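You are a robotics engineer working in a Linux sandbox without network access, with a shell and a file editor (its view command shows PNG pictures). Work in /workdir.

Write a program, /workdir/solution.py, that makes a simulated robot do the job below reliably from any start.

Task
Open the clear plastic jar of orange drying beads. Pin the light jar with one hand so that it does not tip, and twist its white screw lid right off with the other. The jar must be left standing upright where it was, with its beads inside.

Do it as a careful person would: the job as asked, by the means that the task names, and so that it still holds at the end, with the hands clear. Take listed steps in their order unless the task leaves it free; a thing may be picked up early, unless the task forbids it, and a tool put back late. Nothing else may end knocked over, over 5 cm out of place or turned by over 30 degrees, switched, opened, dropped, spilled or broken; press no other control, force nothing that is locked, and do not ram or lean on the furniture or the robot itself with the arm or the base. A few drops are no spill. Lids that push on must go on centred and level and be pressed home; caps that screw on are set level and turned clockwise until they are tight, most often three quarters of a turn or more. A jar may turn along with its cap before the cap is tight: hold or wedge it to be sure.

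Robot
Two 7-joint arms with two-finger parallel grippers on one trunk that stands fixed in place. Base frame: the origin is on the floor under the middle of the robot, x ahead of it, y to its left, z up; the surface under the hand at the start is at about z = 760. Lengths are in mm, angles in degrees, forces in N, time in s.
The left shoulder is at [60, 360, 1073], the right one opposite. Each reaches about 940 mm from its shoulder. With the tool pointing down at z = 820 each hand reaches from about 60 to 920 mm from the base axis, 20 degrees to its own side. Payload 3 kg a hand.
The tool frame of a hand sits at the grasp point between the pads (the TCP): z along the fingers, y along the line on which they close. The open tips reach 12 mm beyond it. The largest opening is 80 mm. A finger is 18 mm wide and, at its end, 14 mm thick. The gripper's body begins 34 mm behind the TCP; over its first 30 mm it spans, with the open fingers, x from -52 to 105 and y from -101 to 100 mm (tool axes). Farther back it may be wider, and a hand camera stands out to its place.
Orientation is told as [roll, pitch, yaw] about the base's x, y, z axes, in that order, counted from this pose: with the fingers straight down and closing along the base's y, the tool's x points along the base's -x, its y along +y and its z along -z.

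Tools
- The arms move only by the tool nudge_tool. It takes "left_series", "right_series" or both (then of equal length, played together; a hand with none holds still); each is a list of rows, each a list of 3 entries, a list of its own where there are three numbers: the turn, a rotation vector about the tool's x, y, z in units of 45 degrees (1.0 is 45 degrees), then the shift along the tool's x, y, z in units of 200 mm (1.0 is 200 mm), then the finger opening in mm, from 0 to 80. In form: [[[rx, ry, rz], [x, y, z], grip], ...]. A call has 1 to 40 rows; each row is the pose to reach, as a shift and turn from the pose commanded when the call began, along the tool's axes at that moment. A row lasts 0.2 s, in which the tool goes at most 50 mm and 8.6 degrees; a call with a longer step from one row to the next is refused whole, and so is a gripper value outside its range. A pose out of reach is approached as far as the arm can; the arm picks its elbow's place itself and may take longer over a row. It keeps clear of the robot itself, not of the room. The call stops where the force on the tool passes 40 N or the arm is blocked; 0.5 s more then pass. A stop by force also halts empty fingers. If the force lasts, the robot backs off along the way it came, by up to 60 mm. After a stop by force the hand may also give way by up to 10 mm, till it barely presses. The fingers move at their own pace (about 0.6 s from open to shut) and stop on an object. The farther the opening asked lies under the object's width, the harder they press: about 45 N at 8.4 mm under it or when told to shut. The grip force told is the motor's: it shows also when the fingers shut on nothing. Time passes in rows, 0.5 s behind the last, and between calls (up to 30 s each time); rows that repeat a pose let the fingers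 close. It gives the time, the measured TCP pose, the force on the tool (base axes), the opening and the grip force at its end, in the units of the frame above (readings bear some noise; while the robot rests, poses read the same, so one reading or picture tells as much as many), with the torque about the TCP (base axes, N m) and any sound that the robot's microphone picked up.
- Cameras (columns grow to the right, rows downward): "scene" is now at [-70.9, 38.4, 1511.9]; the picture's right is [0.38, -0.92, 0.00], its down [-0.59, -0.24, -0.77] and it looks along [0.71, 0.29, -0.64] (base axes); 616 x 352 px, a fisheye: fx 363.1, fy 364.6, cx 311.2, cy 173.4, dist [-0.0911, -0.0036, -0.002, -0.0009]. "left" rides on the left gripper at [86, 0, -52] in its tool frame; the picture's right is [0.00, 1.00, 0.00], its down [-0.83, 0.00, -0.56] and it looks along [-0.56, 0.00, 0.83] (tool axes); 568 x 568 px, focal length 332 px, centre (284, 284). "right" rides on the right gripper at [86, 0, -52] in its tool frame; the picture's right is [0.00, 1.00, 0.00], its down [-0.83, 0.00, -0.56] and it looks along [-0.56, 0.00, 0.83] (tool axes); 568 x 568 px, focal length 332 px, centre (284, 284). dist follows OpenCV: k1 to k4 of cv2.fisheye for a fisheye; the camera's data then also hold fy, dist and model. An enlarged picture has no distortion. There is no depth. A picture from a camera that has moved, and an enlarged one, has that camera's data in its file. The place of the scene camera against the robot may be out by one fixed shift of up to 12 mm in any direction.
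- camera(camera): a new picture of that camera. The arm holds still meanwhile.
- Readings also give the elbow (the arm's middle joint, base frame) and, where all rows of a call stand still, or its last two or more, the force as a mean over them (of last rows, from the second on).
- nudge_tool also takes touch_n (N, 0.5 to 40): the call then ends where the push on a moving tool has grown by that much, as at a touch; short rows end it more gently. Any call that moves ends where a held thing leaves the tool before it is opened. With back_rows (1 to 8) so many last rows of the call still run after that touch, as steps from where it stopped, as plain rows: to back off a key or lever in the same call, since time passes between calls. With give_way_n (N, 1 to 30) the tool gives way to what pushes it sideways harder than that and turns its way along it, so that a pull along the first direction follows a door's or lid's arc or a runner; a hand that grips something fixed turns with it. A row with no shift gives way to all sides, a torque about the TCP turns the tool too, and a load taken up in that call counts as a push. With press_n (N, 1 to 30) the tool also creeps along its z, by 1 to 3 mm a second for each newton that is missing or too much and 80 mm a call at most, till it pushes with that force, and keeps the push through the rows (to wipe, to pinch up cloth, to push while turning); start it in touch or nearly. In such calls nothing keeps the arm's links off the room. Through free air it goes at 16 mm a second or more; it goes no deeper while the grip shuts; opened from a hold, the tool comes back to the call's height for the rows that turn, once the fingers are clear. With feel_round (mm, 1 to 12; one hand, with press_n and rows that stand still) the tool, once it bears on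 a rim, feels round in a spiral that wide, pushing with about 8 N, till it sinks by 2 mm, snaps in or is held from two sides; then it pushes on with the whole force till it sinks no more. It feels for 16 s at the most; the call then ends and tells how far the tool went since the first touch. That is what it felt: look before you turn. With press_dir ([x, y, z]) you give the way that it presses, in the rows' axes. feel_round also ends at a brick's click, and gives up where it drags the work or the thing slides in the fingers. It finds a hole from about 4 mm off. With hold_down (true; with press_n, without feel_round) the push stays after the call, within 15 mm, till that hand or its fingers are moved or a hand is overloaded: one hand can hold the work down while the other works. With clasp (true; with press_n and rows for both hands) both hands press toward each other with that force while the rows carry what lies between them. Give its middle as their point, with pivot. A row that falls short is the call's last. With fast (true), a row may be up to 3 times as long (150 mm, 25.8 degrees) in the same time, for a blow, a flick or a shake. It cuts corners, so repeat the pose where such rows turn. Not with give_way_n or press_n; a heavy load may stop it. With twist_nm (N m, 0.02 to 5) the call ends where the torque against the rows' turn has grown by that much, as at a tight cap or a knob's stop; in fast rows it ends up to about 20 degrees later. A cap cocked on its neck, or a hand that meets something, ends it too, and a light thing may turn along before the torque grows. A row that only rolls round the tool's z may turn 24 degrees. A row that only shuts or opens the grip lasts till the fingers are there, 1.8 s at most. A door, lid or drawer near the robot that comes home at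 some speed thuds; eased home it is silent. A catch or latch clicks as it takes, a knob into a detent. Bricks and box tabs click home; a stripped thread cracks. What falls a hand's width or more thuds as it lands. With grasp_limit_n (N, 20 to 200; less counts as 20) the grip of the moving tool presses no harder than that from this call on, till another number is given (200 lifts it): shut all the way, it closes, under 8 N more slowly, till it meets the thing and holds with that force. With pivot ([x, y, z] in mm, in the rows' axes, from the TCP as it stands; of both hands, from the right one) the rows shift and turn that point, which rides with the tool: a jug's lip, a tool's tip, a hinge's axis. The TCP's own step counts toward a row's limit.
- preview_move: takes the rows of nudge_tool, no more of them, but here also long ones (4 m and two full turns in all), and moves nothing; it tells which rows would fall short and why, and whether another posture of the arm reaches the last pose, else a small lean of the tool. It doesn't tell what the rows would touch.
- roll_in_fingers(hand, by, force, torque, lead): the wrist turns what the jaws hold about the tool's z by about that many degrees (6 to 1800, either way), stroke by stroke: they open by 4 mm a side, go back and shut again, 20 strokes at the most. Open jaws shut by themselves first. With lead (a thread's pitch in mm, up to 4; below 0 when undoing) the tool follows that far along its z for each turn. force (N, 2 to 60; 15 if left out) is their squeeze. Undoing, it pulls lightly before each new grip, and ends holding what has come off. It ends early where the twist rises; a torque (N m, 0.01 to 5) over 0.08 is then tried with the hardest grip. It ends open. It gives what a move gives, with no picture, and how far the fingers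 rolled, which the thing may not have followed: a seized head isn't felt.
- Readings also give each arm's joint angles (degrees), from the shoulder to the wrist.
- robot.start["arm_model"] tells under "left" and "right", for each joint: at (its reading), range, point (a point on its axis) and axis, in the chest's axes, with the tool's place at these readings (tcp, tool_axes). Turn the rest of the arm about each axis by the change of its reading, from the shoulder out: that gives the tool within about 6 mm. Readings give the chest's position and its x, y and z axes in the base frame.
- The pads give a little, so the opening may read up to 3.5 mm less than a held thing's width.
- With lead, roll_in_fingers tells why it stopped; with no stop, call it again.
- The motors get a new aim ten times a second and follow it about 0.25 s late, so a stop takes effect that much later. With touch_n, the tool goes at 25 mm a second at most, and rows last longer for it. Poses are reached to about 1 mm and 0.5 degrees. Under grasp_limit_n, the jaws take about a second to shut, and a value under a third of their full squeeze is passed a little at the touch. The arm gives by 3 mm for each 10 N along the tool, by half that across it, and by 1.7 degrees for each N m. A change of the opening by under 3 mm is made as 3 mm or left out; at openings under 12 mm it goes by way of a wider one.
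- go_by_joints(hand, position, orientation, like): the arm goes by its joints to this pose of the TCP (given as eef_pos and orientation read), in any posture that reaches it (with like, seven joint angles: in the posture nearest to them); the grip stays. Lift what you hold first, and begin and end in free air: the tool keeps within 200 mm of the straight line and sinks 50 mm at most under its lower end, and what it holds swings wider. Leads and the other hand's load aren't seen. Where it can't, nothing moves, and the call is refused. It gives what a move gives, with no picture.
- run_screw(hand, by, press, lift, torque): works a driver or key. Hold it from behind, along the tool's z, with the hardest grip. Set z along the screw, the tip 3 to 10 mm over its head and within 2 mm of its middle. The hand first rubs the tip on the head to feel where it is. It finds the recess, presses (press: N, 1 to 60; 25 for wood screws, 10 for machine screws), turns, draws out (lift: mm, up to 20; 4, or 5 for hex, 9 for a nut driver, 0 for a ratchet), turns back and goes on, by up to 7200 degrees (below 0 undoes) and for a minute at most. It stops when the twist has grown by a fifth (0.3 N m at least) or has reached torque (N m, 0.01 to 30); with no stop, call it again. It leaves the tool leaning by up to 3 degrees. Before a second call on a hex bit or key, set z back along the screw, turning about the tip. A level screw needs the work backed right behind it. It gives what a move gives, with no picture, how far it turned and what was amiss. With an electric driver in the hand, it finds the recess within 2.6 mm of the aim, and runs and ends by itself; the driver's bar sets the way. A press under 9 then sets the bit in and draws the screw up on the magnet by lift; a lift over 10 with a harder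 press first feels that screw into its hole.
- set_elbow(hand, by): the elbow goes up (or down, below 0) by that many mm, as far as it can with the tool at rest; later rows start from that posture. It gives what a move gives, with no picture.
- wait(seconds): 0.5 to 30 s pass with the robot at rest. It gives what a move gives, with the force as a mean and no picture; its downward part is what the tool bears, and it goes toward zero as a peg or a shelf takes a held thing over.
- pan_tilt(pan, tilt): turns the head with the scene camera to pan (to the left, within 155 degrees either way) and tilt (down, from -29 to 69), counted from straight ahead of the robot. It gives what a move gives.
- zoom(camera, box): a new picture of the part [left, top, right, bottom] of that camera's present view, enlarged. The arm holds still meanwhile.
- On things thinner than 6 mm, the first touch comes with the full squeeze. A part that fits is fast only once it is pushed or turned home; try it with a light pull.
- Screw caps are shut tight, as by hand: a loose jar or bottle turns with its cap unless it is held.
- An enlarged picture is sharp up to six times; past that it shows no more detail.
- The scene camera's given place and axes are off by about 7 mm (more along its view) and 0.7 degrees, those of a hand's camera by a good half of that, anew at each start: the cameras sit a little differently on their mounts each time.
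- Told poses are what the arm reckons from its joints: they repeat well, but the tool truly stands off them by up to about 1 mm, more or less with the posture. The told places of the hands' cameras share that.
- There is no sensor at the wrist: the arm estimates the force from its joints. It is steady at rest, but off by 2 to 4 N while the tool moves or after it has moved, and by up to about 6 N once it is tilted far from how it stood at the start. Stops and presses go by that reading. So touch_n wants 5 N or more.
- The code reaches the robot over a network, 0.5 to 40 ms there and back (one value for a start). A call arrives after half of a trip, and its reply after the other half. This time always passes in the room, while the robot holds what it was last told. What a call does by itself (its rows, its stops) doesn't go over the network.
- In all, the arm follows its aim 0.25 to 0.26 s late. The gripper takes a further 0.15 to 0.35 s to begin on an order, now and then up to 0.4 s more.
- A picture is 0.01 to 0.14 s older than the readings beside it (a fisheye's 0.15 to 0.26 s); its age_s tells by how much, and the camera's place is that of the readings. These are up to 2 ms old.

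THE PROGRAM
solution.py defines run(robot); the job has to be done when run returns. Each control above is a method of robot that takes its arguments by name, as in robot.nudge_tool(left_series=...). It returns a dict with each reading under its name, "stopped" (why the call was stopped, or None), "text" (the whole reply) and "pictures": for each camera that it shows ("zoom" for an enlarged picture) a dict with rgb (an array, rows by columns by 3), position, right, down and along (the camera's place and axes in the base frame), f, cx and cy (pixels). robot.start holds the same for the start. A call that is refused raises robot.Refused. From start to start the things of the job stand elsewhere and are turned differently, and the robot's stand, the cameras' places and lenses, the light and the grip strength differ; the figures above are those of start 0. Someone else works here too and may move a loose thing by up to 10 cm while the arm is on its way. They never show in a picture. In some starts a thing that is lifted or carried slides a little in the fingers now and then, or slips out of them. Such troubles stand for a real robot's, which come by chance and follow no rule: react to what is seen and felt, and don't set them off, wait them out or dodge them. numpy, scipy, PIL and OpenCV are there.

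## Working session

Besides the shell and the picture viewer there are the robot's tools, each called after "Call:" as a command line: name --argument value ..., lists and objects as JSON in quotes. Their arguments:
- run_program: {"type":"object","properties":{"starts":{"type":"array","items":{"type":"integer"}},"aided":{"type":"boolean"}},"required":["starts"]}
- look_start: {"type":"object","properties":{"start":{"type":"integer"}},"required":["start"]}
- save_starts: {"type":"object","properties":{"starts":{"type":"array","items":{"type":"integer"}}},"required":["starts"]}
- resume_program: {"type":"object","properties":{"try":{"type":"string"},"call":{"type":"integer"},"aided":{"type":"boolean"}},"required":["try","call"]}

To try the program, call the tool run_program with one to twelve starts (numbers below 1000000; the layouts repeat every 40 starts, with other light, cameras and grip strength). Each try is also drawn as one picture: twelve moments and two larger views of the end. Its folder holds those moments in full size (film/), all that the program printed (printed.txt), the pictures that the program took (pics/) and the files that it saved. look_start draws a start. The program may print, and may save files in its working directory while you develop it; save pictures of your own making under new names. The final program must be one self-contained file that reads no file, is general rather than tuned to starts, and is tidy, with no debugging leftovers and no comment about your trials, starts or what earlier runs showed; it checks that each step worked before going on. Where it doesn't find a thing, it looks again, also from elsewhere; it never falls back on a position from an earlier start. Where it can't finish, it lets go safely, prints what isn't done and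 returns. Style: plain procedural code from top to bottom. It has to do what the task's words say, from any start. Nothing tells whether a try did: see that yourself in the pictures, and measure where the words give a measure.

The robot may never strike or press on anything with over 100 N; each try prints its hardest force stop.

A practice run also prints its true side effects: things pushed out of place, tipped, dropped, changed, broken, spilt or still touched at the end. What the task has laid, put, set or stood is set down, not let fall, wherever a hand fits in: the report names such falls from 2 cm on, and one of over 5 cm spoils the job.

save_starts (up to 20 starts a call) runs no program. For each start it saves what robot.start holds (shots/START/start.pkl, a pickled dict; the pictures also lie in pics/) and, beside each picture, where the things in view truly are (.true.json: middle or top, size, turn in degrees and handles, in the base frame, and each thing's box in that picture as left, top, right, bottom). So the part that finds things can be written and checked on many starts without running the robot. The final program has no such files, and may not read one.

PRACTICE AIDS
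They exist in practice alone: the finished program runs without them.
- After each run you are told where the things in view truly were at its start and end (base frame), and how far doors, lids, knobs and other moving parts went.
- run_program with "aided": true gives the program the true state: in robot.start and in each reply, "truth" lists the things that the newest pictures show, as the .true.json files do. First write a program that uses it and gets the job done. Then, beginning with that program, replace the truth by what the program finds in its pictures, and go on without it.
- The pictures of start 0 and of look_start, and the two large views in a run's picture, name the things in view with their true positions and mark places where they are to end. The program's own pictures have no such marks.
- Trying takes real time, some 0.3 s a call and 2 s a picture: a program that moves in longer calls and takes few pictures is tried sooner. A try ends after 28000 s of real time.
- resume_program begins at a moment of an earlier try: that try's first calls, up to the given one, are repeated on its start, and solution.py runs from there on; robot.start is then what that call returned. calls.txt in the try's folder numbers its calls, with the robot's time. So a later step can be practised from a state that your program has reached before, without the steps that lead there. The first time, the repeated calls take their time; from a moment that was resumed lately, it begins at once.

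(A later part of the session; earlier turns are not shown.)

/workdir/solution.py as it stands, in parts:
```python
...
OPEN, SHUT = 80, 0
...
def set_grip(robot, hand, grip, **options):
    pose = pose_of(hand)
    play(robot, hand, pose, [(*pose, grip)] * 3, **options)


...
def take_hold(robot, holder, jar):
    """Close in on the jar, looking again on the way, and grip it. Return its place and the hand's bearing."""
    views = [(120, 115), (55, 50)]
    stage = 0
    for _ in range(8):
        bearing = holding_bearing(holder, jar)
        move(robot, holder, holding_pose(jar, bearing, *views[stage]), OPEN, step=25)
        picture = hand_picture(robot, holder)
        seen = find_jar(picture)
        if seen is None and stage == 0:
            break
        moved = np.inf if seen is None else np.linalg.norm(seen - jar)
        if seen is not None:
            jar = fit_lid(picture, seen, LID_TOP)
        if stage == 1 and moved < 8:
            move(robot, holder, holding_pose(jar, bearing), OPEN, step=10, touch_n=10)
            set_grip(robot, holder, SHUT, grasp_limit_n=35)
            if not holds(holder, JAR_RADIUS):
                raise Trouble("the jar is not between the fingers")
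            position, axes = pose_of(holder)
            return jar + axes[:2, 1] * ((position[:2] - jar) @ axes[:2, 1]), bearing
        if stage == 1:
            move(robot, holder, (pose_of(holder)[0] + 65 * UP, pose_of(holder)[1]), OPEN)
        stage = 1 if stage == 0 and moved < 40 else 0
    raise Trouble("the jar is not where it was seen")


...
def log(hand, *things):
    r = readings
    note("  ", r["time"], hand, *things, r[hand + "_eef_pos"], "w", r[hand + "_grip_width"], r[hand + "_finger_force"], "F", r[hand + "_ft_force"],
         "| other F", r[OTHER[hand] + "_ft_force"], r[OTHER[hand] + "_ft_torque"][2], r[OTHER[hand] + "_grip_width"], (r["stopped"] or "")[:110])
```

Call:
run_program --starts '[46,49,50,51,65,74,76,71,79,62,57,45]'

```text
start 46: the program ran to its end; ended at 126 s after 70 calls; force stops 0; side effects: none; picture: runs/009_start46/film.png
truly, at the start (base frame, mm): desiccant jar middle [800.0, 3.0, 814.0], turned 57.0 degrees; dryer start key middle [852.0, 307.0, 793.0], slid to -0.0 (shut 0.0, open 2.0); lid middle [800.0, 3.0, 864.0], turned 56.0 degrees; dryer dial middle [847.0, 359.0, 793.0], turned to 0.0 degrees (shut 0.0, open 120.0); test cube middle [860.0, 208.0, 770.0], turned -39.0 degrees; test cube middle [860.0, 160.0, 770.0], turned -56.0 degrees; printed bracket middle [845.0, 90.0, 778.0], turned -66.0 degrees; dryer lid middle [1002.0, 340.0, 949.0], turned to -0.0 degrees (shut 0.0, open 128.0); failed print middle [925.0, 210.0, 767.0], turned -90.0 degrees; spool scale tare button middle [844.0, 480.0, 779.0], slid to -0.0 (shut 0.0, open 2.0); filament dryer middle [991.0, 340.0, 821.0], turned -90.0 degrees; left hot end fan middle [927.0, -200.0, 970.0], turned to 0.0 degrees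 (shut 0.0, open 360.0); failed print middle [940.0, 145.0, 767.0], turned -90.0 degrees
truly, at the end (base frame, mm): desiccant jar middle [799.0, 3.0, 814.0], turned 56.0 degrees
truly, parts that move: dryer start key slides from 0 (shut) to 2 (open) mm: -0 at the start, -0 to -0 on the way, -0 at the end; dryer dial turns from 0 (shut) to 120 (open) degrees: 0 at the start, 0 to 0 on the way, 0 at the end; dryer lid turns from 0 (shut) to 128 (open) degrees: -0 at the start, -0 to -0 on the way, -0 at the end; spool scale tare button slides from 0 (shut) to 2 (open) mm: -0 at the start, -0 to -0 on the way, -0 at the end; left hot end fan turns from 0 (shut) to 360 (open) degrees: 0 at the start, 0 to 0 on the way, 0 at the end; white feed tension screw turns from -1440 (shut) to 1080 (open) degrees: 0 at the start, 0 to 0 on the way, 0 at the end; white feed release lever turns from 0 (shut) to 18 (open) degrees: -0 at the start, -0 to -0 on the way, -0 at the end; left print head slides from 0 (shut) to 290 (open) mm: 0 at the start, 0 to 0 on the way, 0 at the end

start 49: the program ran to its end; ended at 127 s after 70 calls; force stops 0; side effects: none; picture: runs/009_start49/film.png
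truly, at the start (base frame, mm): desiccant jar middle [801.0, -71.0, 814.0], turned 85.0 degrees; lid middle [801.0, -71.0, 864.0], turned 85.0 degrees; dryer start key middle [902.0, 257.0, 793.0], slid to -0.0 (shut 0.0, open 2.0); dryer dial middle [897.0, 309.0, 793.0], turned to 0.0 degrees (shut 0.0, open 120.0); test cube middle [910.0, 158.0, 770.0], turned -39.0 degrees; test cube middle [910.0, 110.0, 770.0], turned -56.0 degrees; left hot end fan middle [976.0, -250.0, 970.0], turned to 0.0 degrees (shut 0.0, open 360.0); printed bracket middle [895.0, 40.0, 778.0], turned -66.0 degrees; printer start button middle [979.0, -300.0, 869.0], slid to -0.0 (shut 0.0, open 2.0); menu knob middle [979.0, -300.0, 865.0], turned to 0.0 degrees (shut 0.0, open 280.0); spool scale tare button middle [894.0, 430.0, 779.0], slid to -0.0 (shut 0.0, open 2.0); dryer lid middle [1052.0, 290.0, 949.0], turned to -0.0 degrees (shut 0.0, open 128.0); front left levelling wheel middle [990.0, -363.0, 875.0], turned to 0.0 degrees (shut -1080.0, open 1080.0); failed print middle [975.0, 160.0, 767.0], turned -90.0 degrees; left print head middle [1020.0, -250.0, 980.0], slid to 0.0 (shut 0.0, open 290.0); filament dryer middle [1041.0, 290.0, 821.0], turned -90.0 degrees
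truly, at the end (base frame, mm): desiccant jar middle [800.0, -72.0, 814.0], turned 83.0 degrees
truly, parts that move: dryer start key slides from 0 (shut) to 2 (open) mm: -0 at the start, -0 to -0 on the way, -0 at the end; dryer dial turns from 0 (shut) to 120 (open) degrees: 0 at the start, 0 to 0 on the way, 0 at the end; left hot end fan turns from 0 (shut) to 360 (open) degrees: 0 at the start, 0 to 0 on the way, 0 at the end; printer start button slides from 0 (shut) to 2 (open) mm: -0 at the start, -0 to -0 on the way, -0 at the end; menu knob turns from 0 (shut) to 280 (open) degrees: 0 at the start, 0 to 0 on the way, 0 at the end; spool scale tare button slides from 0 (shut) to 2 (open) mm: -0 at the start, -0 to -0 on the way, -0 at the end; dryer lid turns from 0 (shut) to 128 (open) degrees: -0 at the start, -0 to -0 on the way, -0 at the end; front left levelling wheel turns from -1080 (shut) to 1080 (open) degrees: 0 at the start, 0 to 0 on the way, 0 at the end

start 50: the program ran to its end; ended at 131 s after 70 calls; force stops 0; side effects: none; picture: runs/009_start50/film.png
truly, at the start (base frame, mm): desiccant jar middle [787.0, 188.0, 814.0], turned -114.0 degrees; lid middle [787.0, 188.0, 864.0], turned -114.0 degrees
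truly, at the end (base frame, mm): desiccant jar middle [787.0, 188.0, 814.0], turned -114.0 degrees
truly, parts that move: dryer start key slides from 0 (shut) to 2 (open) mm: -0 at the start, -0 to -0 on the way, -0 at the end; dryer dial turns from 0 (shut) to 120 (open) degrees: 0 at the start, 0 to 0 on the way, 0 at the end; spool scale tare button slides from 0 (shut) to 2 (open) mm: -0 at the start, -0 to -0 on the way, -0 at the end; dryer lid turns from 0 (shut) to 128 (open) degrees: -0 at the start, -0 to -0 on the way, -0 at the end; left hot end fan turns from 0 (shut) to 360 (open) degrees: 0 at the start, 0 to 0 on the way, 0 at the end; white feed tension screw turns from -1440 (shut) to 1080 (open) degrees: 0 at the start, 0 to 0 on the way, 0 at the end; white feed release lever turns from 0 (shut) to 18 (open) degrees: -0 at the start, -0 to -0 on the way, -0 at the end; left print head slides from 0 (shut) to 290 (open) mm: 0 at the start, 0 to 0 on the way, 0 at the end

start 51: the program ran to its end; ended at 126 s after 70 calls; force stops 0; side effects: none; picture: runs/009_start51/film.png
truly, at the start (base frame, mm): desiccant jar middle [749.0, 252.0, 814.0], turned 166.0 degrees; lid middle [749.0, 252.0, 864.0], turned 166.0 degrees
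truly, at the end (base frame, mm): desiccant jar middle [745.0, 249.0, 814.0], turned 167.0 degrees
truly, parts that move: dryer dial turns from 0 (shut) to 120 (open) degrees: 0 at the start, 0 to 0 on the way, 0 at the end; dryer start key slides from 0 (shut) to 2 (open) mm: -0 at the start, -0 to -0 on the way, -0 at the end; spool scale tare button slides from 0 (shut) to 2 (open) mm: -0 at the start, -0 to -0 on the way, -0 at the end; dryer lid turns from 0 (shut) to 128 (open) degrees: -0 at the start, -0 to -0 on the way, -0 at the end; left hot end fan turns from 0 (shut) to 360 (open) degrees: 0 at the start, 0 to 0 on the way, 0 at the end; white feed tension screw turns from -1440 (shut) to 1080 (open) degrees: 0 at the start, 0 to 0 on the way, 0 at the end; white feed release lever turns from 0 (shut) to 18 (open) degrees: -0 at the start, -0 to -0 on the way, -0 at the end; printer start button slides from 0 (shut) to 2 (open) mm: -0 at the start, -0 to -0 on the way, -0 at the end

start 65: the program ran to its end; ended at 131 s after 72 calls; force stops 0; side effects: none; picture: runs/009_start65/film.png
truly, at the start (base frame, mm): desiccant jar middle [772.0, -196.0, 814.0], turned -30.0 degrees; lid middle [772.0, -196.0, 864.0], turned -30.0 degrees; printed bracket middle [845.0, 40.0, 778.0], turned -66.0 degrees; test cube middle [860.0, 110.0, 770.0], turned -56.0 degrees; test cube middle [860.0, 158.0, 770.0], turned -39.0 degrees; dryer start key middle [852.0, 257.0, 793.0], slid to -0.0 (shut 0.0, open 2.0); left hot end fan middle [927.0, -250.0, 970.0], turned to 0.0 degrees (shut 0.0, open 360.0); failed print middle [940.0, 95.0, 767.0], turned -90.0 degrees; failed print middle [925.0, 160.0, 767.0], turned -90.0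 degrees; dryer dial middle [847.0, 309.0, 793.0], turned to 0.0 degrees (shut 0.0, open 120.0)
truly, at the end (base frame, mm): desiccant jar middle [772.0, -197.0, 814.0], turned -27.0 degrees
truly, parts that move: dryer start key slides from 0 (shut) to 2 (open) mm: -0 at the start, -0 to -0 on the way, -0 at the end; left hot end fan turns from 0 (shut) to 360 (open) degrees: 0 at the start, 0 to 0 on the way, 0 at the end; dryer dial turns from 0 (shut) to 120 (open) degrees: 0 at the start, 0 to 0 on the way, 0 at the end; printer start button slides from 0 (shut) to 2 (open) mm: -0 at the start, -0 to -0 on the way, -0 at the end; left print head slides from 0 (shut) to 290 (open) mm: 0 at the start, 0 to 0 on the way, 0 at the end; menu knob turns from 0 (shut) to 280 (open) degrees: 0 at the start, 0 to 0 on the way, 0 at the end; white feed release lever turns from 0 (shut) to 18 (open) degrees: -0 at the start, -0 to -0 on the way, -0 at the end; front left levelling wheel turns from -1080 (shut) to 1080 (open) degrees: 0 at the start, 0 to 0 on the way, 0 at the end

start 74: the program ran to its end; ended at 127 s after 70 calls; force stops 0; side effects: none; picture: runs/009_start74/film.png
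truly, at the start (base frame, mm): desiccant jar middle [818.0, 152.0, 814.0], turned -90.0 degrees; lid middle [818.0, 152.0, 864.0], turned -90.0 degrees; left hot end fan middle [976.0, -250.0, 970.0], turned to 0.0 degrees (shut 0.0, open 360.0); left print head middle [1020.0, -250.0, 980.0], slid to 0.0 (shut 0.0, open 290.0); dryer dial middle [897.0, 309.0, 793.0], turned to 0.0 degrees (shut 0.0, open 120.0); dryer start key middle [902.0, 257.0, 793.0], slid to -0.0 (shut 0.0, open 2.0); printer start button middle [979.0, -300.0, 869.0], slid to -0.0 (shut 0.0, open 2.0); menu knob middle [979.0, -300.0, 865.0], turned to 0.0 degrees (shut 0.0, open 280.0); spool scale tare button middle [894.0, 430.0, 779.0], slid to -0.0 (shut 0.0, open 2.0); white filament middle [1013.0, -333.0, 1228.0]; printed bracket middle [895.0, 40.0, 778.0], turned -66.0 degrees
truly, at the end (base frame, mm): desiccant jar middle [818.0, 151.0, 814.0], turned -89.0 degrees
truly, parts that move: left hot end fan turns from 0 (shut) to 360 (open) degrees: 0 at the start, 0 to 0 on the way, 0 at the end; left print head slides from 0 (shut) to 290 (open) mm: 0 at the start, 0 to 0 on the way, 0 at the end; dryer dial turns from 0 (shut) to 120 (open) degrees: 0 at the start, 0 to 0 on the way, 0 at the end; dryer start key slides from 0 (shut) to 2 (open) mm: -0 at the start, -0 to -0 on the way, -0 at the end; printer start button slides from 0 (shut) to 2 (open) mm: -0 at the start, -0 to -0 on the way, -0 at the end; menu knob turns from 0 (shut) to 280 (open) degrees: 0 at the start, 0 to 0 on the way, 0 at the end; spool scale tare button slides from 0 (shut) to 2 (open) mm: -0 at the start, -0 to -0 on the way, -0 at the end; dryer lid turns from 0 (shut) to 128 (open)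 degrees: -0 at the start, -0 to -0 on the way, -0 at the end

start 76: the program ran to its end; ended at 125 s after 70 calls; force stops 0; side effects: none; picture: runs/009_start76/film.png
truly, at the start (base frame, mm): desiccant jar middle [768.0, -182.0, 814.0], turned -166.0 degrees; lid middle [768.0, -182.0, 864.0], turned -166.0 degrees; dryer start key middle [852.0, 257.0, 793.0], slid to -0.0 (shut 0.0, open 2.0); printed bracket middle [845.0, 40.0, 778.0], turned -66.0 degrees; test cube middle [860.0, 158.0, 770.0], turned -39.0 degrees; test cube middle [860.0, 110.0, 770.0], turned -56.0 degrees; dryer dial middle [847.0, 309.0, 793.0], turned to 0.0 degrees (shut 0.0, open 120.0); left hot end fan middle [926.0, -250.0, 970.0], turned to 0.0 degrees (shut 0.0, open 360.0); front left levelling wheel middle [940.0, -363.0, 875.0], turned to 0.0 degrees (shut -1080.0, open 1080.0); printer start button middle [929.0, -300.0, 869.0], slid to -0.0 (shut 0.0, open 2.0); menu knob middle [929.0, -300.0, 865.0], turned to 0.0 degrees (shut 0.0, open 280.0); failed print middle [925.0, 160.0, 767.0], turned -90.0 degrees; left print head middle [970.0, -250.0, 980.0], slid to 0.0 (shut 0.0, open 290.0); front right levelling wheel middle [940.0, -535.0, 875.0], turned to 0.0 degrees (shut -1080.0, open 1080.0); failed print middle [940.0, 95.0, 767.0], turned -90.0 degrees; dryer lid middle [1002.0, 290.0, 949.0], turned to -0.0 degrees (shut 0.0, open 128.0)
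truly, at the end (base frame, mm): desiccant jar middle [768.0, -182.0, 814.0], turned -167.0 degrees
truly, parts that move: dryer start key slides from 0 (shut) to 2 (open) mm: -0 at the start, -0 to -0 on the way, -0 at the end; dryer dial turns from 0 (shut) to 120 (open) degrees: 0 at the start, 0 to 0 on the way, 0 at the end; left hot end fan turns from 0 (shut) to 360 (open) degrees: 0 at the start, 0 to 0 on the way, 0 at the end; front left levelling wheel turns from -1080 (shut) to 1080 (open) degrees: 0 at the start, 0 to 0 on the way, 0 at the end; printer start button slides from 0 (shut) to 2 (open) mm: -0 at the start, -0 to -0 on the way, -0 at the end; menu knob turns from 0 (shut) to 280 (open) degrees: 0 at the start, 0 to 0 on the way, 0 at the end; left print head slides from 0 (shut) to 290 (open) mm: 0 at the start, 0 to 0 on the way, 0 at the end; front right levelling wheel turns from -1080 (shut) to 1080 (open) degrees: 0 at the start, 0 to 0 on the way, 0 at the end

start 71: the program ran to its end; ended at 92 s after 47 calls; force stops 0; side effects: none; picture: runs/009_start71/film.png
truly, at the start (base frame, mm): desiccant jar middle [545.0, 85.0, 814.0], turned -45.0 degrees; left hot end fan middle [876.0, -200.0, 970.0], turned to 0.0 degrees (shut 0.0, open 360.0); lid middle [545.0, 85.0, 864.0], turned -45.0 degrees; left print head middle [921.0, -200.0, 980.0], slid to 0.0 (shut 0.0, open 290.0); printer start button middle [879.0, -250.0, 869.0], slid to -0.0 (shut 0.0, open 2.0); menu knob middle [879.0, -250.0, 865.0], turned to 0.0 degrees (shut 0.0, open 280.0); dryer start key middle [802.0, 307.0, 793.0], slid to -0.0 (shut 0.0, open 2.0); dryer dial middle [797.0, 359.0, 793.0], turned to 0.0 degrees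 (shut 0.0, open 120.0); white filament middle [914.0, -283.0, 1228.0]; light bar switch middle [892.0, -232.0, 803.0], turned to 13.0 degrees (shut -13.0, open 13.0); test cube middle [810.0, 208.0, 770.0], turned -39.0 degrees; dryer lid middle [952.0, 340.0, 949.0], turned to -0.0 degrees (shut 0.0, open 128.0); printer power switch middle [932.0, -232.0, 803.0], turned to 13.0 degrees (shut -13.0, open 13.0); test cube middle [810.0, 160.0, 770.0], turned -56.0 degrees; printed bracket middle [795.0, 90.0, 778.0], turned -66.0 degrees; spool scale tare button middle [794.0, 480.0, 779.0], slid to -0.0 (shut 0.0, open 2.0)
truly, at the end (base frame, mm): desiccant jar middle [545.0, 85.0, 814.0], turned -46.0 degrees; dryer dial middle [797.0, 359.0, 793.0], turned to 0.0 degrees (shut 0.0, open 120.0); dryer start key middle [802.0, 307.0, 793.0], slid to -0.0 (shut 0.0, open 2.0); spool scale tare button middle [794.0, 480.0, 779.0], slid to -0.0 (shut 0.0, open 2.0)
truly, parts that move: left hot end fan turns from 0 (shut) to 360 (open) degrees: 0 at the start, 0 to 0 on the way, 0 at the end; left print head slides from 0 (shut) to 290 (open) mm: 0 at the start, 0 to 0 on the way, 0 at the end; printer start button slides from 0 (shut) to 2 (open) mm: -0 at the start, -0 to -0 on the way, -0 at the end; menu knob turns from 0 (shut) to 280 (open) degrees: 0 at the start, 0 to 0 on the way, 0 at the end; dryer start key slides from 0 (shut) to 2 (open) mm: -0 at the start, -0 to -0 on the way, -0 at the end; dryer dial turns from 0 (shut) to 120 (open) degrees: 0 at the start, 0 to 0 on the way, 0 at the end; light bar switch turns from -13 (shut) to 13 (open) degrees: 13 at the start, 13 to 13 on the way, 13 at the end; dryer lid turns from 0 (shut) to 128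 (open) degrees: -0 at the start, -0 to -0 on the way, -0 at the end

start 79: the program ran to its end; ended at 94 s after 47 calls; force stops 0; side effects: none; picture: runs/009_start79/film.png
truly, at the start (base frame, mm): desiccant jar middle [578.0, -100.0, 814.0], turned -114.0 degrees; lid middle [578.0, -100.0, 864.0], turned -114.0 degrees; dryer start key middle [802.0, 257.0, 793.0], slid to -0.0 (shut 0.0, open 2.0); dryer dial middle [797.0, 309.0, 793.0], turned to 0.0 degrees (shut 0.0, open 120.0); test cube middle [810.0, 158.0, 770.0], turned -39.0 degrees; test cube middle [810.0, 110.0, 770.0], turned -56.0 degrees; printed bracket middle [795.0, 40.0, 778.0], turned -66.0 degrees; dryer lid middle [952.0, 290.0, 949.0], turned to -0.0 degrees (shut 0.0, open 128.0); failed print middle [875.0, 160.0, 767.0], turned -90.0 degrees; filament dryer middle [941.0, 290.0, 821.0], turned -90.0 degrees; spool scale tare button middle [794.0, 430.0, 779.0], slid to -0.0 (shut 0.0, open 2.0); failed print middle [890.0, 95.0, 767.0], turned -90.0 degrees; printer start button middle [879.0, -300.0, 869.0], slid to -0.0 (shut 0.0, open 2.0); menu knob middle [879.0, -300.0, 865.0], turned to 0.0 degrees (shut 0.0, open 280.0); front left levelling wheel middle [890.0, -363.0, 875.0], turned to 0.0 degrees (shut -1080.0, open 1080.0); spool scale middle [880.0, 485.0, 769.0], turned -90.0 degrees
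truly, at the end (base frame, mm): desiccant jar middle [576.0, -103.0, 814.0], turned -103.0 degrees; spool scale tare button middle [794.0, 430.0, 779.0], slid to -0.0 (shut 0.0, open 2.0); dryer dial middle [797.0, 309.0, 793.0], turned to 0.0 degrees (shut 0.0, open 120.0); left hot end fan middle [876.0, -250.0, 970.0], turned to 0.0 degrees (shut 0.0, open 360.0)
truly, parts that move: dryer start key slides from 0 (shut) to 2 (open) mm: -0 at the start, -0 to -0 on the way, -0 at the end; dryer dial turns from 0 (shut) to 120 (open) degrees: 0 at the start, 0 to 0 on the way, 0 at the end; dryer lid turns from 0 (shut) to 128 (open) degrees: -0 at the start, -0 to -0 on the way, -0 at the end; spool scale tare button slides from 0 (shut) to 2 (open) mm: -0 at the start, -0 to -0 on the way, -0 at the end; printer start button slides from 0 (shut) to 2 (open) mm: -0 at the start, -0 to -0 on the way, -0 at the end; menu knob turns from 0 (shut) to 280 (open) degrees: 0 at the start, 0 to 0 on the way, 0 at the end; front left levelling wheel turns from -1080 (shut) to 1080 (open) degrees: 0 at the start, 0 to 0 on the way, 0 at the end; left hot end fan turns from 0 (shut) to 360 (open) degrees: 0 at the start, 0 to 0 on the way, 0 at the end

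start 62: the program ran to its end; ended at 95 s after 47 calls; force stops 0; side effects: none; picture: runs/009_start62/film.png
truly, at the start (base frame, mm): desiccant jar middle [578.0, 21.0, 814.0], turned 80.0 degrees; lid middle [578.0, 21.0, 864.0], turned 80.0 degrees; dryer dial middle [797.0, 309.0, 793.0], turned to 0.0 degrees (shut 0.0, open 120.0); dryer start key middle [802.0, 257.0, 793.0], slid to -0.0 (shut 0.0, open 2.0); test cube middle [810.0, 158.0, 770.0], turned -39.0 degrees; spool scale tare button middle [794.0, 430.0, 779.0], slid to -0.0 (shut 0.0, open 2.0); test cube middle [810.0, 110.0, 770.0], turned -56.0 degrees; dryer lid middle [952.0, 290.0, 949.0], turned to -0.0 degrees (shut 0.0, open 128.0); printed bracket middle [795.0, 40.0, 778.0], turned -66.0 degrees; printer start button middle [879.0, -300.0, 869.0], slid to -0.0 (shut 0.0, open 2.0); menu knob middle [879.0, -300.0, 865.0], turned to 0.0 degrees (shut 0.0, open 280.0); left print head middle [920.0, -250.0, 980.0], slid to 0.0 (shut 0.0, open 290.0); filament dryer middle [941.0, 290.0, 821.0], turned -90.0 degrees; failed print middle [875.0, 160.0, 767.0], turned -90.0 degrees; front left levelling wheel middle [890.0, -363.0, 875.0], turned to 0.0 degrees (shut -1080.0, open 1080.0)
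truly, at the end (base frame, mm): desiccant jar middle [578.0, 20.0, 814.0], turned 80.0 degrees; lid middle [577.0, -101.0, 767.0], turned -12.0 degrees; spool scale tare button middle [794.0, 430.0, 779.0], slid to -0.0 (shut 0.0, open 2.0); dryer dial middle [797.0, 309.0, 793.0], turned to 0.0 degrees (shut 0.0, open 120.0); left hot end fan middle [876.0, -250.0, 970.0], turned to 0.0 degrees (shut 0.0, open 360.0)
truly, parts that move: dryer dial turns from 0 (shut) to 120 (open) degrees: 0 at the start, 0 to 0 on the way, 0 at the end; dryer start key slides from 0 (shut) to 2 (open) mm: -0 at the start, -0 to -0 on the way, -0 at the end; spool scale tare button slides from 0 (shut) to 2 (open) mm: -0 at the start, -0 to -0 on the way, -0 at the end; dryer lid turns from 0 (shut) to 128 (open) degrees: -0 at the start, -0 to -0 on the way, -0 at the end; printer start button slides from 0 (shut) to 2 (open) mm: -0 at the start, -0 to -0 on the way, -0 at the end; menu knob turns from 0 (shut) to 280 (open) degrees: 0 at the start, 0 to 0 on the way, 0 at the end; left print head slides from 0 (shut) to 290 (open) mm: 0 at the start, 0 to 0 on the way, 0 at the end; front left levelling wheel turns from -1080 (shut) to 1080 (open) degrees: 0 at the start, 0 to 0 on the way, 0 at the end

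start 57: the program ran to its end; ended at 92 s after 47 calls; force stops 0; side effects: none; picture: runs/009_start57/film.png
truly, at the start (base frame, mm): desiccant jar middle [741.0, -130.0, 814.0], turned 102.0 degrees; lid middle [741.0, -130.0, 864.0], turned 102.0 degrees; left hot end fan middle [876.0, -200.0, 970.0], turned to 0.0 degrees (shut 0.0, open 360.0); printer start button middle [879.0, -250.0, 869.0], slid to -0.0 (shut 0.0, open 2.0); front left levelling wheel middle [890.0, -313.0, 875.0], turned to 0.0 degrees (shut -1080.0, open 1080.0); menu knob middle [879.0, -250.0, 865.0], turned to 0.0 degrees (shut 0.0, open 280.0); left print head middle [920.0, -200.0, 980.0], slid to 0.0 (shut 0.0, open 290.0); front right levelling wheel middle [890.0, -485.0, 875.0], turned to 0.0 degrees (shut -1080.0, open 1080.0); white filament middle [913.0, -283.0, 1228.0]; printed bracket middle [795.0, 90.0, 778.0], turned -66.0 degrees; left head cable middle [971.0, -249.0, 1041.0]; build sheet middle [971.0, -399.0, 907.0], turned -90.0 degrees; test cube middle [810.0, 160.0, 770.0], turned -56.0 degrees; print bed middle [974.0, -399.0, 896.0], slid to -0.0 (shut -50.0, open 110.0); printer gantry middle [997.0, -392.0, 971.0], slid to -0.0 (shut -26.0, open 160.0); test cube middle [810.0, 208.0, 770.0], turned -39.0 degrees
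truly, at the end (base frame, mm): desiccant jar middle [737.0, -129.0, 814.0], turned 105.0 degrees; lid middle [701.0, -252.0, 767.0], turned 14.0 degrees; dryer dial middle [797.0, 359.0, 793.0], turned to 0.0 degrees (shut 0.0, open 120.0); dryer start key middle [802.0, 307.0, 793.0], slid to -0.0 (shut 0.0, open 2.0); spool scale tare button middle [794.0, 480.0, 779.0], slid to -0.0 (shut 0.0, open 2.0)
truly, parts that move: left hot end fan turns from 0 (shut) to 360 (open) degrees: 0 at the start, 0 to 0 on the way, 0 at the end; printer start button slides from 0 (shut) to 2 (open) mm: -0 at the start, -0 to -0 on the way, -0 at the end; front left levelling wheel turns from -1080 (shut) to 1080 (open) degrees: 0 at the start, 0 to 0 on the way, 0 at the end; menu knob turns from 0 (shut) to 280 (open) degrees: 0 at the start, 0 to 0 on the way, 0 at the end; left print head slides from 0 (shut) to 290 (open) mm: 0 at the start, 0 to 0 on the way, 0 at the end; front right levelling wheel turns from -1080 (shut) to 1080 (open) degrees: 0 at the start, 0 to 0 on the way, 0 at the end; print bed slides from -50 (shut) to 110 (open) mm: -0 at the start, -0 to -0 on the way, -0 at the end; printer gantry slides from -26 (shut) to 160 (open) mm: -0 at the start, -0 to -0 on the way, -0 at the end

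start 45: the program ran to its end; ended at 93 s after 47 calls; force stops 0; side effects: none; picture: runs/009_start45/film.png
truly, at the start (base frame, mm): desiccant jar middle [654.0, 177.0, 814.0], turned 34.0 degrees; lid middle [654.0, 177.0, 864.0], turned 34.0 degrees; left hot end fan middle [926.0, -200.0, 970.0], turned to 0.0 degrees (shut 0.0, open 360.0); left print head middle [970.0, -200.0, 980.0], slid to 0.0 (shut 0.0, open 290.0); printer start button middle [929.0, -250.0, 869.0], slid to -0.0 (shut 0.0, open 2.0); menu knob middle [929.0, -250.0, 865.0], turned to 0.0 degrees (shut 0.0, open 280.0); white filament middle [963.0, -283.0, 1228.0]; light bar switch middle [942.0, -232.0, 803.0], turned to 13.0 degrees (shut -13.0, open 13.0); printed bracket middle [845.0, 90.0, 778.0], turned -66.0 degrees
truly, at the end (base frame, mm): desiccant jar middle [653.0, 177.0, 814.0], turned 33.0 degrees; lid middle [651.0, 297.0, 767.0], turned -44.0 degrees
truly, parts that move: left hot end fan turns from 0 (shut) to 360 (open) degrees: 0 at the start, 0 to 0 on the way, 0 at the end; left print head slides from 0 (shut) to 290 (open) mm: 0 at the start, 0 to 0 on the way, 0 at the end; printer start button slides from 0 (shut) to 2 (open) mm: -0 at the start, -0 to -0 on the way, -0 at the end; menu knob turns from 0 (shut) to 280 (open) degrees: 0 at the start, 0 to 0 on the way, 0 at the end; light bar switch turns from -13 (shut) to 13 (open) degrees: 13 at the start, 13 to 13 on the way, 13 at the end; dryer start key slides from 0 (shut) to 2 (open) mm: -0 at the start, -0 to -0 on the way, -0 at the end; white feed tension screw turns from -1440 (shut) to 1080 (open) degrees: 0 at the start, 0 to 0 on the way, 0 at the end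; white feed release lever turns from 0 (shut) to 18 (open) degrees: -0 at the start, -0 to -0 on the way, -0 at the end
```

```bash
cd /workdir; for d in runs/009_start*; do echo "== $d $(cat $d/printed.txt | head -c 200)"; grep -E '^(survey|shift|pull|end|laid)' $d/log.txt | cut -c1-95 | tr '\n' ';'; echo; grep -E "^(jar|fit)" $d/log.txt | sed -E 's/^jar\? \[\(([0-9.]+).*/J\1/; s/^fit \[[^]]* ([0-9.]+) *\] ([0-9.]+).*/z\1,q\2/' | tr '\n' ' '; echo; done
python - <<'E'
import cv2,glob,numpy as np
ims=[]
for d in sorted(glob.glob('/workdir/runs/009_start*')):
    f=sorted(glob.glob(d+'/pics/*zoom.png'))[-1]; im=cv2.imread(f)[130:410,60:580].copy(); cv2.putText(im,d[-7:],(4,270),0,0.6,(0,255,255),2); ims.append(im)
cv2.imwrite('/tmp/m.png',np.vstack([np.hstack(ims[i:i+3]) for i in range(0,12,3)]))
E
```

```text
== runs/009_start45 
survey [644. 182.] 502.0 185.40765895722862 right;pull [-0.7  0.9 -0.4] [ 0.4 -0.1 -0.2];laid [652.9 295.9] [652.3 297.4 775.3];end None [(0.93, [-12.911107819346853, 4.11456993474269]), (0.59, [-238.91110781934685, 122.114;
J0.71 J0.78 z871.3,q0.52 J0.83 z870.7,q0.68 jar? [] 
== runs/009_start46 
survey [806.  14.] 510.0 79.32212806020776 left;shift [-50. -10.];pull [ 0.1  0.6 -1.4] [ 0.4  0.6 -0.1];laid [ 748.8 -128.2] [ 748.4 -129.7  775. ];end None [(0.94, [1.2430604541934827, 12.24647989640033]), (0.69, [-338.7569395458065, 552.2464;
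J0.71 J0.93 z873.,q0.51 J0.89 z871.,q0.69 J0.85 z872.7,q0.5 J0.85 z871.,q0.66 jar? [] 
== runs/009_start49 
survey [808. -90.] 560.0 127.27922061357856 right;shift [-80.  30.];pull [ 0.1 -0.7  0.6] [ 0.6 -0.3 -0.2];laid [721.1  78.5] [721.3  79.9 775.4];end None [(0.93, [4.935462063919431, -14.473836855613897]), (0.6, [250.93546206391943, 333.5261;
J0.7 J0.86 z872.,q0.57 J0.84 z871.6,q0.71 J0.77 z872.,q0.55 J0.83 z871.3,q0.68 jar? [] 
== runs/009_start50 
survey [790. 190.] 566.0 117.38824472663352 left;shift [-110.  -70.];pull [-0.5 -0.4 -1.2] [-0.1 -0.1 -0.2];laid [676.2  -1.4] [676.4  -3.1 775.1];end None [(0.94, [9.801270969356892, 3.4447433828222103]), (0.55, [-270.1987290306431, 379.4447;
J0.58 J0.78 z869.6,q0.63 J0.73 z870.,q0.74 J0.73 z870.3,q0.56 J0.53 z870.4,q0.7 jar? [] 
== runs/009_start51 
survey [762. 252.] 510.0 109.12378292562992 left;shift [-100. -100.];pull [0.3 1.3 0.1] [-0.  -0.  -0.7];laid [645.9  36.2] [646.1  35.1 775.4];end None [(0.94, [4.1160520974732435, -2.2497922757696642]), (0.58, [-227.88394790252676, 375.7;
J0.74 J0.89 z871.7,q0.63 J0.91 z870.7,q0.79 J0.88 z871.,q0.55 J0.81 z870.,q0.71 J0.04 
== runs/009_start57 
survey [ 738. -132.] 460.0 171.40595088852663 left;pull [-0.6  0.8  0. ] [-0.   0.   0.6];laid [ 700.5 -251.9] [ 700.9 -254.   775.6];end None [(0.96, [-2.5154436779871503, -2.080738777917645]), (0.57, [-294.51544367798715, 677.9;
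J0.75 J0.94 z872.6,q0.66 J0.88 z871.6,q0.79 jar? [] 
== runs/009_start62 
survey [580.  24.] 464.0 201.9504889818294 left;pull [ 0.5  0.4 -1.8] [-0.1 -0.4 -0.2];laid [577.4 -99.1] [ 577.9 -100.5  775. ];end None [(0.96, [4.630061181050223, 1.0510489976481523]), (0.6, [-157.36993881894978, 511.0510;
J0.74 J0.89 z872.6,q0.51 J0.77 z871.3,q0.68 jar? [] 
== runs/009_start65 
survey [ 820. -206.] 538.0 182.5267103741258 right;shift [-100.   70.];pull [-0.2 -0.1 -0.8] [-0.1  0.6 -0.4];laid [671.   -6.3] [670.3  -4.7 774.6];end None [(0.93, [32.98817714229449, -3.6614217888167815]), (0.65, [284.9881771422945, 442.3385;
J0.67 J0.83 z872.1,q0.63 J0.81 z872.,q0.57 J0.81 z871.,q0.73 J0.85 z872.7,q0.56 J0.88 z871.6,q0.72 J0.06 
== runs/009_start71 
survey [572.  92.] 486.0 240.40798655618744 left;pull [-2.3  1.3 -0.6] [-0.2  0.6 -0.2];laid [604.5 -34.3] [605.1 -35.8 775.2];end None [(0.95, [27.54259549034066, 6.284763931823818]), (0.67, [-198.45740450965934, 458.2847;
J0.74 J0.89 z871.3,q0.55 J0.59 z871.,q0.68 jar? [] 
== runs/009_start74 
survey [834. 154.] 570.0 86.83317338436964 left;shift [-110.  -80.];pull [-0.1  0.5  0.3] [ 0.1  0.4 -0.3];laid [706.4 -47.8] [706.2 -49.1 775. ];end None [(0.94, [11.594018950005761, 3.8056134548688902]), (0.59, [267.59401895000576, 475.805;
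J0.74 J0.85 z871.7,q0.62 J0.72 z871.3,q0.72 J0.83 z872.,q0.58 J0.66 z871.,q0.72 jar? [] 
== runs/009_start76 
survey [ 784. -178.] 518.0 188.80677953929515 right;shift [-100.   50.];pull [ 0.   0.8 -0.1] [ 0.5  0.5 -0.4];laid [668.4 -12.1] [668.9  -9.9 775.2];end None [(0.91, [15.574467234384088, 8.117242067301873]), (0.5, [-262.4255327656159, 386.11724;
J0.75 J0.83 z872.7,q0.56 J0.85 z872.3,q0.69 J0.85 z873.4,q0.53 J0.89 z872.3,q0.68 jar? [] 
== runs/009_start79 
survey [582. -98.] 464.0 243.87701818744628 right;pull [ 0.7 -0.8  0.1] [-0.3 -1.   0.2];laid [577.5  19.4] [577.   20.8 775.3];end None [(0.96, [0.4760040708292763, 4.628271091069749]), (0.58, [288.4760040708293, 412.62827;
J0.68 J0.83 z872.4,q0.58 J0.82 z871.,q0.73 jar? [] 
```

View /tmp/m.png

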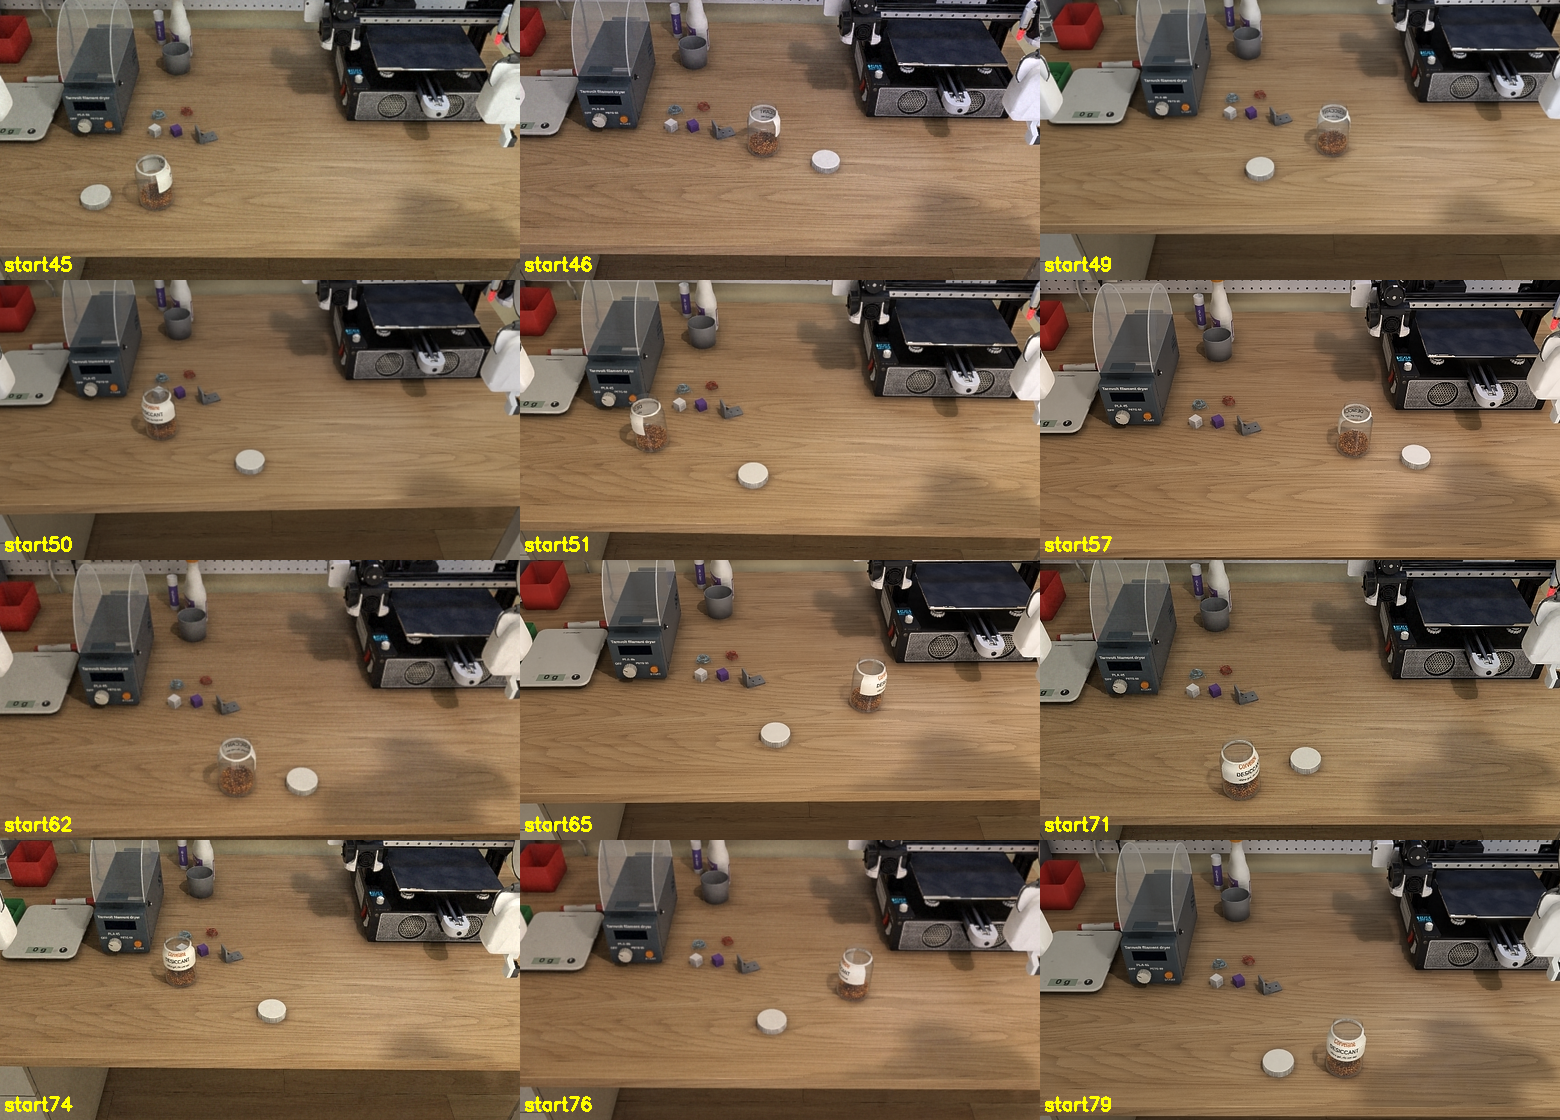

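```bash
cd /workdir; for s in 79 57; do grep -vE '^(jar|mount|end)' runs/009_start$s/log.txt | sed -n '4,16p' | cut -c1-160; grep -vE '^(jar|mount|end)' runs/009_start$s/log.txt | tail -5 | cut -c1-160; echo; done; for d in runs/009_start*; do echo $d $(grep grasp_limit $d/log.txt | sed -E 's/.* w ([0-9.]+) ([0-9.]+) .* ([0-9.]+) *$/\1\/\3/' | tr '\n' ' '); done; grep -h "stopped" runs/009*/log.txt | cut -c1-75 | head -30
```

```text
fit [ 577.6 -101.8  872.4] 0.58 [ 578.3 -100.5]
   13.1 right 4 {} [549.7, -153.1, 872.3] w 80.1 0.1 F [2.3, 3.0, 2.5] | other F [-2.3, 0.6, -2.0] -0.08 80.1 
fit [ 577.8 -100.8  871. ] 0.73 [ 577.8 -100.7]
   16.9 right 8 {'touch_n': 10} [574.8, -105.4, 821.6] w 80.1 0.1 F [2.1, 2.7, 3.5] | other F [-1.8, 0.3, -1.3] -0.02 80.1 
   19.2 right 3 {'grasp_limit_n': 35} [574.9, -105.5, 821.7] w 66.9 31.6 F [1.9, 3.0, 3.4] | other F [-1.9, 0.3, -1.2] -0.02 80.1 
held [ 577.5 -100.6] -118.40302143859435 [np.float64(31.59697856140565), np.float64(63.59697856140565), np.float64(95.59697856140565)]
   23.5 left 19 {} [629.8, -67.9, 974.3] w 80.1 0.1 F [-3.3, 1.7, 3.0] | other F [2.1, 4.2, 2.9] -0.1 66.9 
   28.9 left 13 {'touch_n': 12} [580.0, -99.9, 869.8] w 80.1 0.1 F [-2.9, -0.8, -0.1] | other F [2.0, 3.9, 2.9] -0.1 66.9 
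   32.2 left 3 {'grasp_limit_n': 35} [579.2, -100.0, 869.5] w 57.0 31.1 F [-3.0, 3.0, -0.1] | other F [3.6, 3.2, 3.4] -0.12 66.9 
   35.3 left 13 {} [576.2, -100.1, 870.5] w 57.0 31.4 F [-0.5, -4.5, -1.1] | other F [1.2, 6.0, 3.2] -0.1 65.3 
load 80.0 [-0.8  2.   0.3]
   37.0 left 4 {} [576.2, -100.1, 870.6] w 71.9 0.1 F [-2.1, 0.0, -1.1] | other F [1.9, 2.9, 3.7] -0.24 65.3 
   39.5 left 10 {} [579.1, -99.1, 870.5] w 71.9 0.1 F [-3.7, 0.2, 1.0] | other F [1.0, 3.1, 4.0] -0.26 65.3 
   84.6 right 3 {} [574.9, -105.6, 821.6] w 80.1 0.2 F [1.3, 3.5, 1.0] | other F [-2.0, 0.8, -0.3] 0.14 79.9 
   87.5 right 12 {} [518.1, -211.3, 939.7] w 80.1 0.0 F [3.7, 3.5, 3.3] | other F [-1.3, -1.1, -0.6] 0.03 79.9 
   88.8 right 3 {} [517.8, -210.6, 939.9] w 80.1 0.1 F [3.4, 3.5, 3.0] | other F [-1.3, -0.9, -0.6] 0.03 79.9 
   89.9 right 3 {} [517.8, -210.5, 1009.9] w 80.1 0.0 F [3.2, 2.5, 2.6] | other F [-0.6, -0.9, -0.4] 0.03 79.9 
   93.2 right joints [-6.0, -23.6, 0.3, 143.3, 0.3, 60.3, -5.9] [469.6, -400.4, 1070.3] w 80.1 0.1 F [0.7, -0.2, 0.4] | other F [-0.8, 0.3, -1.0] 0.04 79.9 

fit [ 739.9 -130.7  872.6] 0.66 [ 740.5 -132.5]
   13.6 left 4 {} [720.5, -76.3, 873.2] w 80.0 0.0 F [2.2, 3.0, 1.5] | other F [-0.5, -1.2, 1.2] 0.02 80.0 
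fit [ 740.  -131.3  871.6] 0.79 [ 740.3 -132. ]
   17.4 left 8 {'touch_n': 10} [739.0, -127.1, 821.2] w 80.0 0.1 F [1.4, 2.1, 1.4] | other F [-0.7, -1.2, 1.2] 0.02 80.0 
   19.3 left 3 {'grasp_limit_n': 35} [738.9, -127.2, 821.3] w 66.4 31.9 F [1.2, 2.0, 1.5] | other F [-0.6, -1.3, 1.1] 0.02 80.0 
held [ 740.5 -131.9] 109.10555328636522 [np.float64(239.1055532863652), np.float64(271.1055532863652), np.float64(303.1055532863652)]
   21.9 right 10 {} [708.9, -184.3, 973.7] w 80.0 0.0 F [0.3, -1.9, 0.5] | other F [1.6, 2.6, 1.0] -0.05 66.4 
   27.3 right 12 {'touch_n': 12} [740.3, -133.5, 870.6] w 80.0 0.1 F [0.3, -1.3, 0.5] | other F [1.6, 2.8, 1.0] -0.06 66.4 
   30.2 right 3 {'grasp_limit_n': 35} [740.0, -133.3, 870.3] w 56.7 32.6 F [-1.2, -0.7, 1.2] | other F [4.0, 3.0, 0.5] -0.12 66.4 
   33.3 right 13 {} [742.5, -133.1, 871.0] w 56.7 32.0 F [1.6, 0.2, 2.9] | other F [-2.4, 1.0, 0.1] 0.17 66.6 
load 80.0 [-4.2 -1.8 -0.9]
   35.0 right 4 {} [741.5, -133.3, 871.1] w 71.8 0.1 F [-1.8, 0.7, 2.5] | other F [1.9, 2.4, -0.3] 0.09 66.6 
   37.7 right 10 {} [740.2, -132.6, 871.3] w 71.8 0.0 F [0.6, -1.0, 1.2] | other F [1.5, 2.4, -0.3] 0.02 66.6 
   82.8 left 3 {} [738.5, -126.7, 821.6] w 80.0 0.1 F [2.2, 3.0, 2.0] | other F [-0.3, 0.4, 0.9] 0.04 80.0 
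   85.7 left 12 {} [699.3, -14.2, 939.9] w 80.0 0.0 F [1.9, 2.3, 0.6] | other F [-0.2, 0.1, 0.7] 0.05 80.0 
   87.0 left 3 {} [699.4, -14.0, 940.3] w 80.0 0.0 F [2.1, 2.3, 0.5] | other F [-0.2, 0.1, 0.7] 0.04 80.0 
   87.9 left 2 {} [699.7, -14.5, 1009.6] w 80.0 0.1 F [2.3, 3.1, -0.2] | other F [-0.1, -0.1, 0.4] 0.05 80.0 
   91.3 left joints [-7.0, -23.7, 1.3, 143.4, 0.8, 60.1, -6.2] [469.8, 400.2, 1070.2] w 80.0 0.0 F [0.3, -0.8, 0.0] | other F [0.6, 0.1, 0.9] 0.08 80.0 

runs/009_start45 65.3/79.9 57.1/65.3 56.9/65.3 56.9/65.3 56.4/65.3
runs/009_start46 66.9/80.0 66.9/80.0 57.0/66.9 56.8/66.9 56.6/66.9 56.4/66.9 56.1/66.9 56.6/66.9
runs/009_start49 67.1/80.0 67.1/80.0 56.0/67.1 56.4/67.1 56.6/67.1 56.8/67.1 57.0/67.1 56.8/67.1
runs/009_start50 66.6/80.0 66.8/80.0 56.8/66.8 56.8/66.8 56.2/66.8 56.2/66.8 56.4/66.8 56.8/66.6
runs/009_start51 66.9/80.1 66.9/80.1 56.3/66.9 56.3/66.9 56.6/66.9 56.6/66.9 56.8/66.9 56.8/66.9
runs/009_start57 66.4/80.0 56.7/66.4 56.7/66.6 56.3/66.6 56.3/66.6
runs/009_start62 67.2/80.0 57.0/67.2 56.6/67.2 56.3/67.2 56.3/67.2
runs/009_start65 65.5/80.1 65.5/80.1 56.2/65.5 56.7/65.3 56.9/65.3 56.9/65.3 56.9/65.3 56.7/65.3
runs/009_start71 65.7/80.2 56.6/65.7 56.6/65.7 56.2/65.7 56.2/65.7
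runs/009_start74 66.1/80.2 66.1/80.2 56.6/66.1 56.6/66.1 56.2/66.1 56.2/66.1 56.2/66.1 56.6/66.1
runs/009_start76 66.9/80.2 66.5/80.2 57.0/66.5 57.0/66.5 56.6/66.5 56.6/66.5 56.2/66.5 56.2/66.5
runs/009_start79 66.9/80.1 57.0/66.9 57.0/65.3 57.0/65.3 56.8/65.3
   73.8 left 16 {'touch_n': 6} [652.3, 297.4, 775.3] w 56.4 31.6 F [-0.7, 0
   102.8 right 16 {'touch_n': 6} [748.4, -129.7, 775.0] w 56.6 30.9 F [1.3,
   104.2 left 16 {'touch_n': 6} [721.3, 79.9, 775.4] w 56.8 31.6 F [0.0, 1.
   116.4 right 5 {'touch_n': 6} [798.9, -75.1, 827.7] w 67.1 32.8 F [4.1, -
   106.6 right 16 {'touch_n': 6} [676.4, -3.1, 775.1] w 56.6 30.3 F [-1.5, 
   101.8 right 16 {'touch_n': 6} [646.1, 35.1, 775.4] w 56.8 34.0 F [-0.1, 
   73.4 right 17 {'touch_n': 6} [700.9, -254.0, 775.6] w 56.3 32.0 F [-0.5,
   76.0 right 17 {'touch_n': 6} [577.9, -100.5, 775.0] w 56.3 29.0 F [-3.0,
   27.3 right 4 {'touch_n': 6} [668.7, -130.7, 826.5] w 65.5 32.6 F [-0.4, 
   106.4 left 16 {'touch_n': 6} [670.3, -4.7, 774.6] w 56.7 31.6 F [-2.1, -
   119.7 right 4 {'touch_n': 6} [768.7, -200.0, 825.9] w 65.3 31.6 F [-0.9,
   73.7 right 16 {'touch_n': 6} [605.1, -35.8, 775.2] w 56.2 38.1 F [0.3, -
   102.8 right 16 {'touch_n': 6} [706.2, -49.1, 775.0] w 56.6 36.9 F [-4.5,
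   101.2 left 16 {'touch_n': 6} [668.9, -9.9, 775.2] w 56.2 34.0 F [0.6, 0.
   75.6 left 16 {'touch_n': 6} [577.0, 20.8, 775.3] w 56.8 31.4 F [-4.1, -0
```

```bash
cd /workdir; python - <<'E'
s=open('solution.py').read()
s=s.replace("set_grip(robot, holder, SHUT, grasp_limit_n=35)","set_grip(robot, holder, SHUT, grasp_limit_n=50)")
open('solution.py','w').write(s)
E
cat > dev/sum.sh <<'E'
for d in /workdir/runs/$1_start*; do echo "== ${d##*/} $(cat $d/printed.txt | head -c 300 | tr '\n' '|') $(grep -E '^(shift|pull)' $d/log.txt | cut -c1-22 | tr '\n' ';') $(grep -E 'grasp_limit' $d/log.txt | head -1 | sed -E 's/.* w ([0-9.]+ [0-9.]+) .*/\1/') touches: $(grep stopped $d/log.txt | sed -E 's/.*, ([0-9.]+)\] w .*/\1/' | tr '\n' ' ')"; done
E
```

```text
(no output)
```

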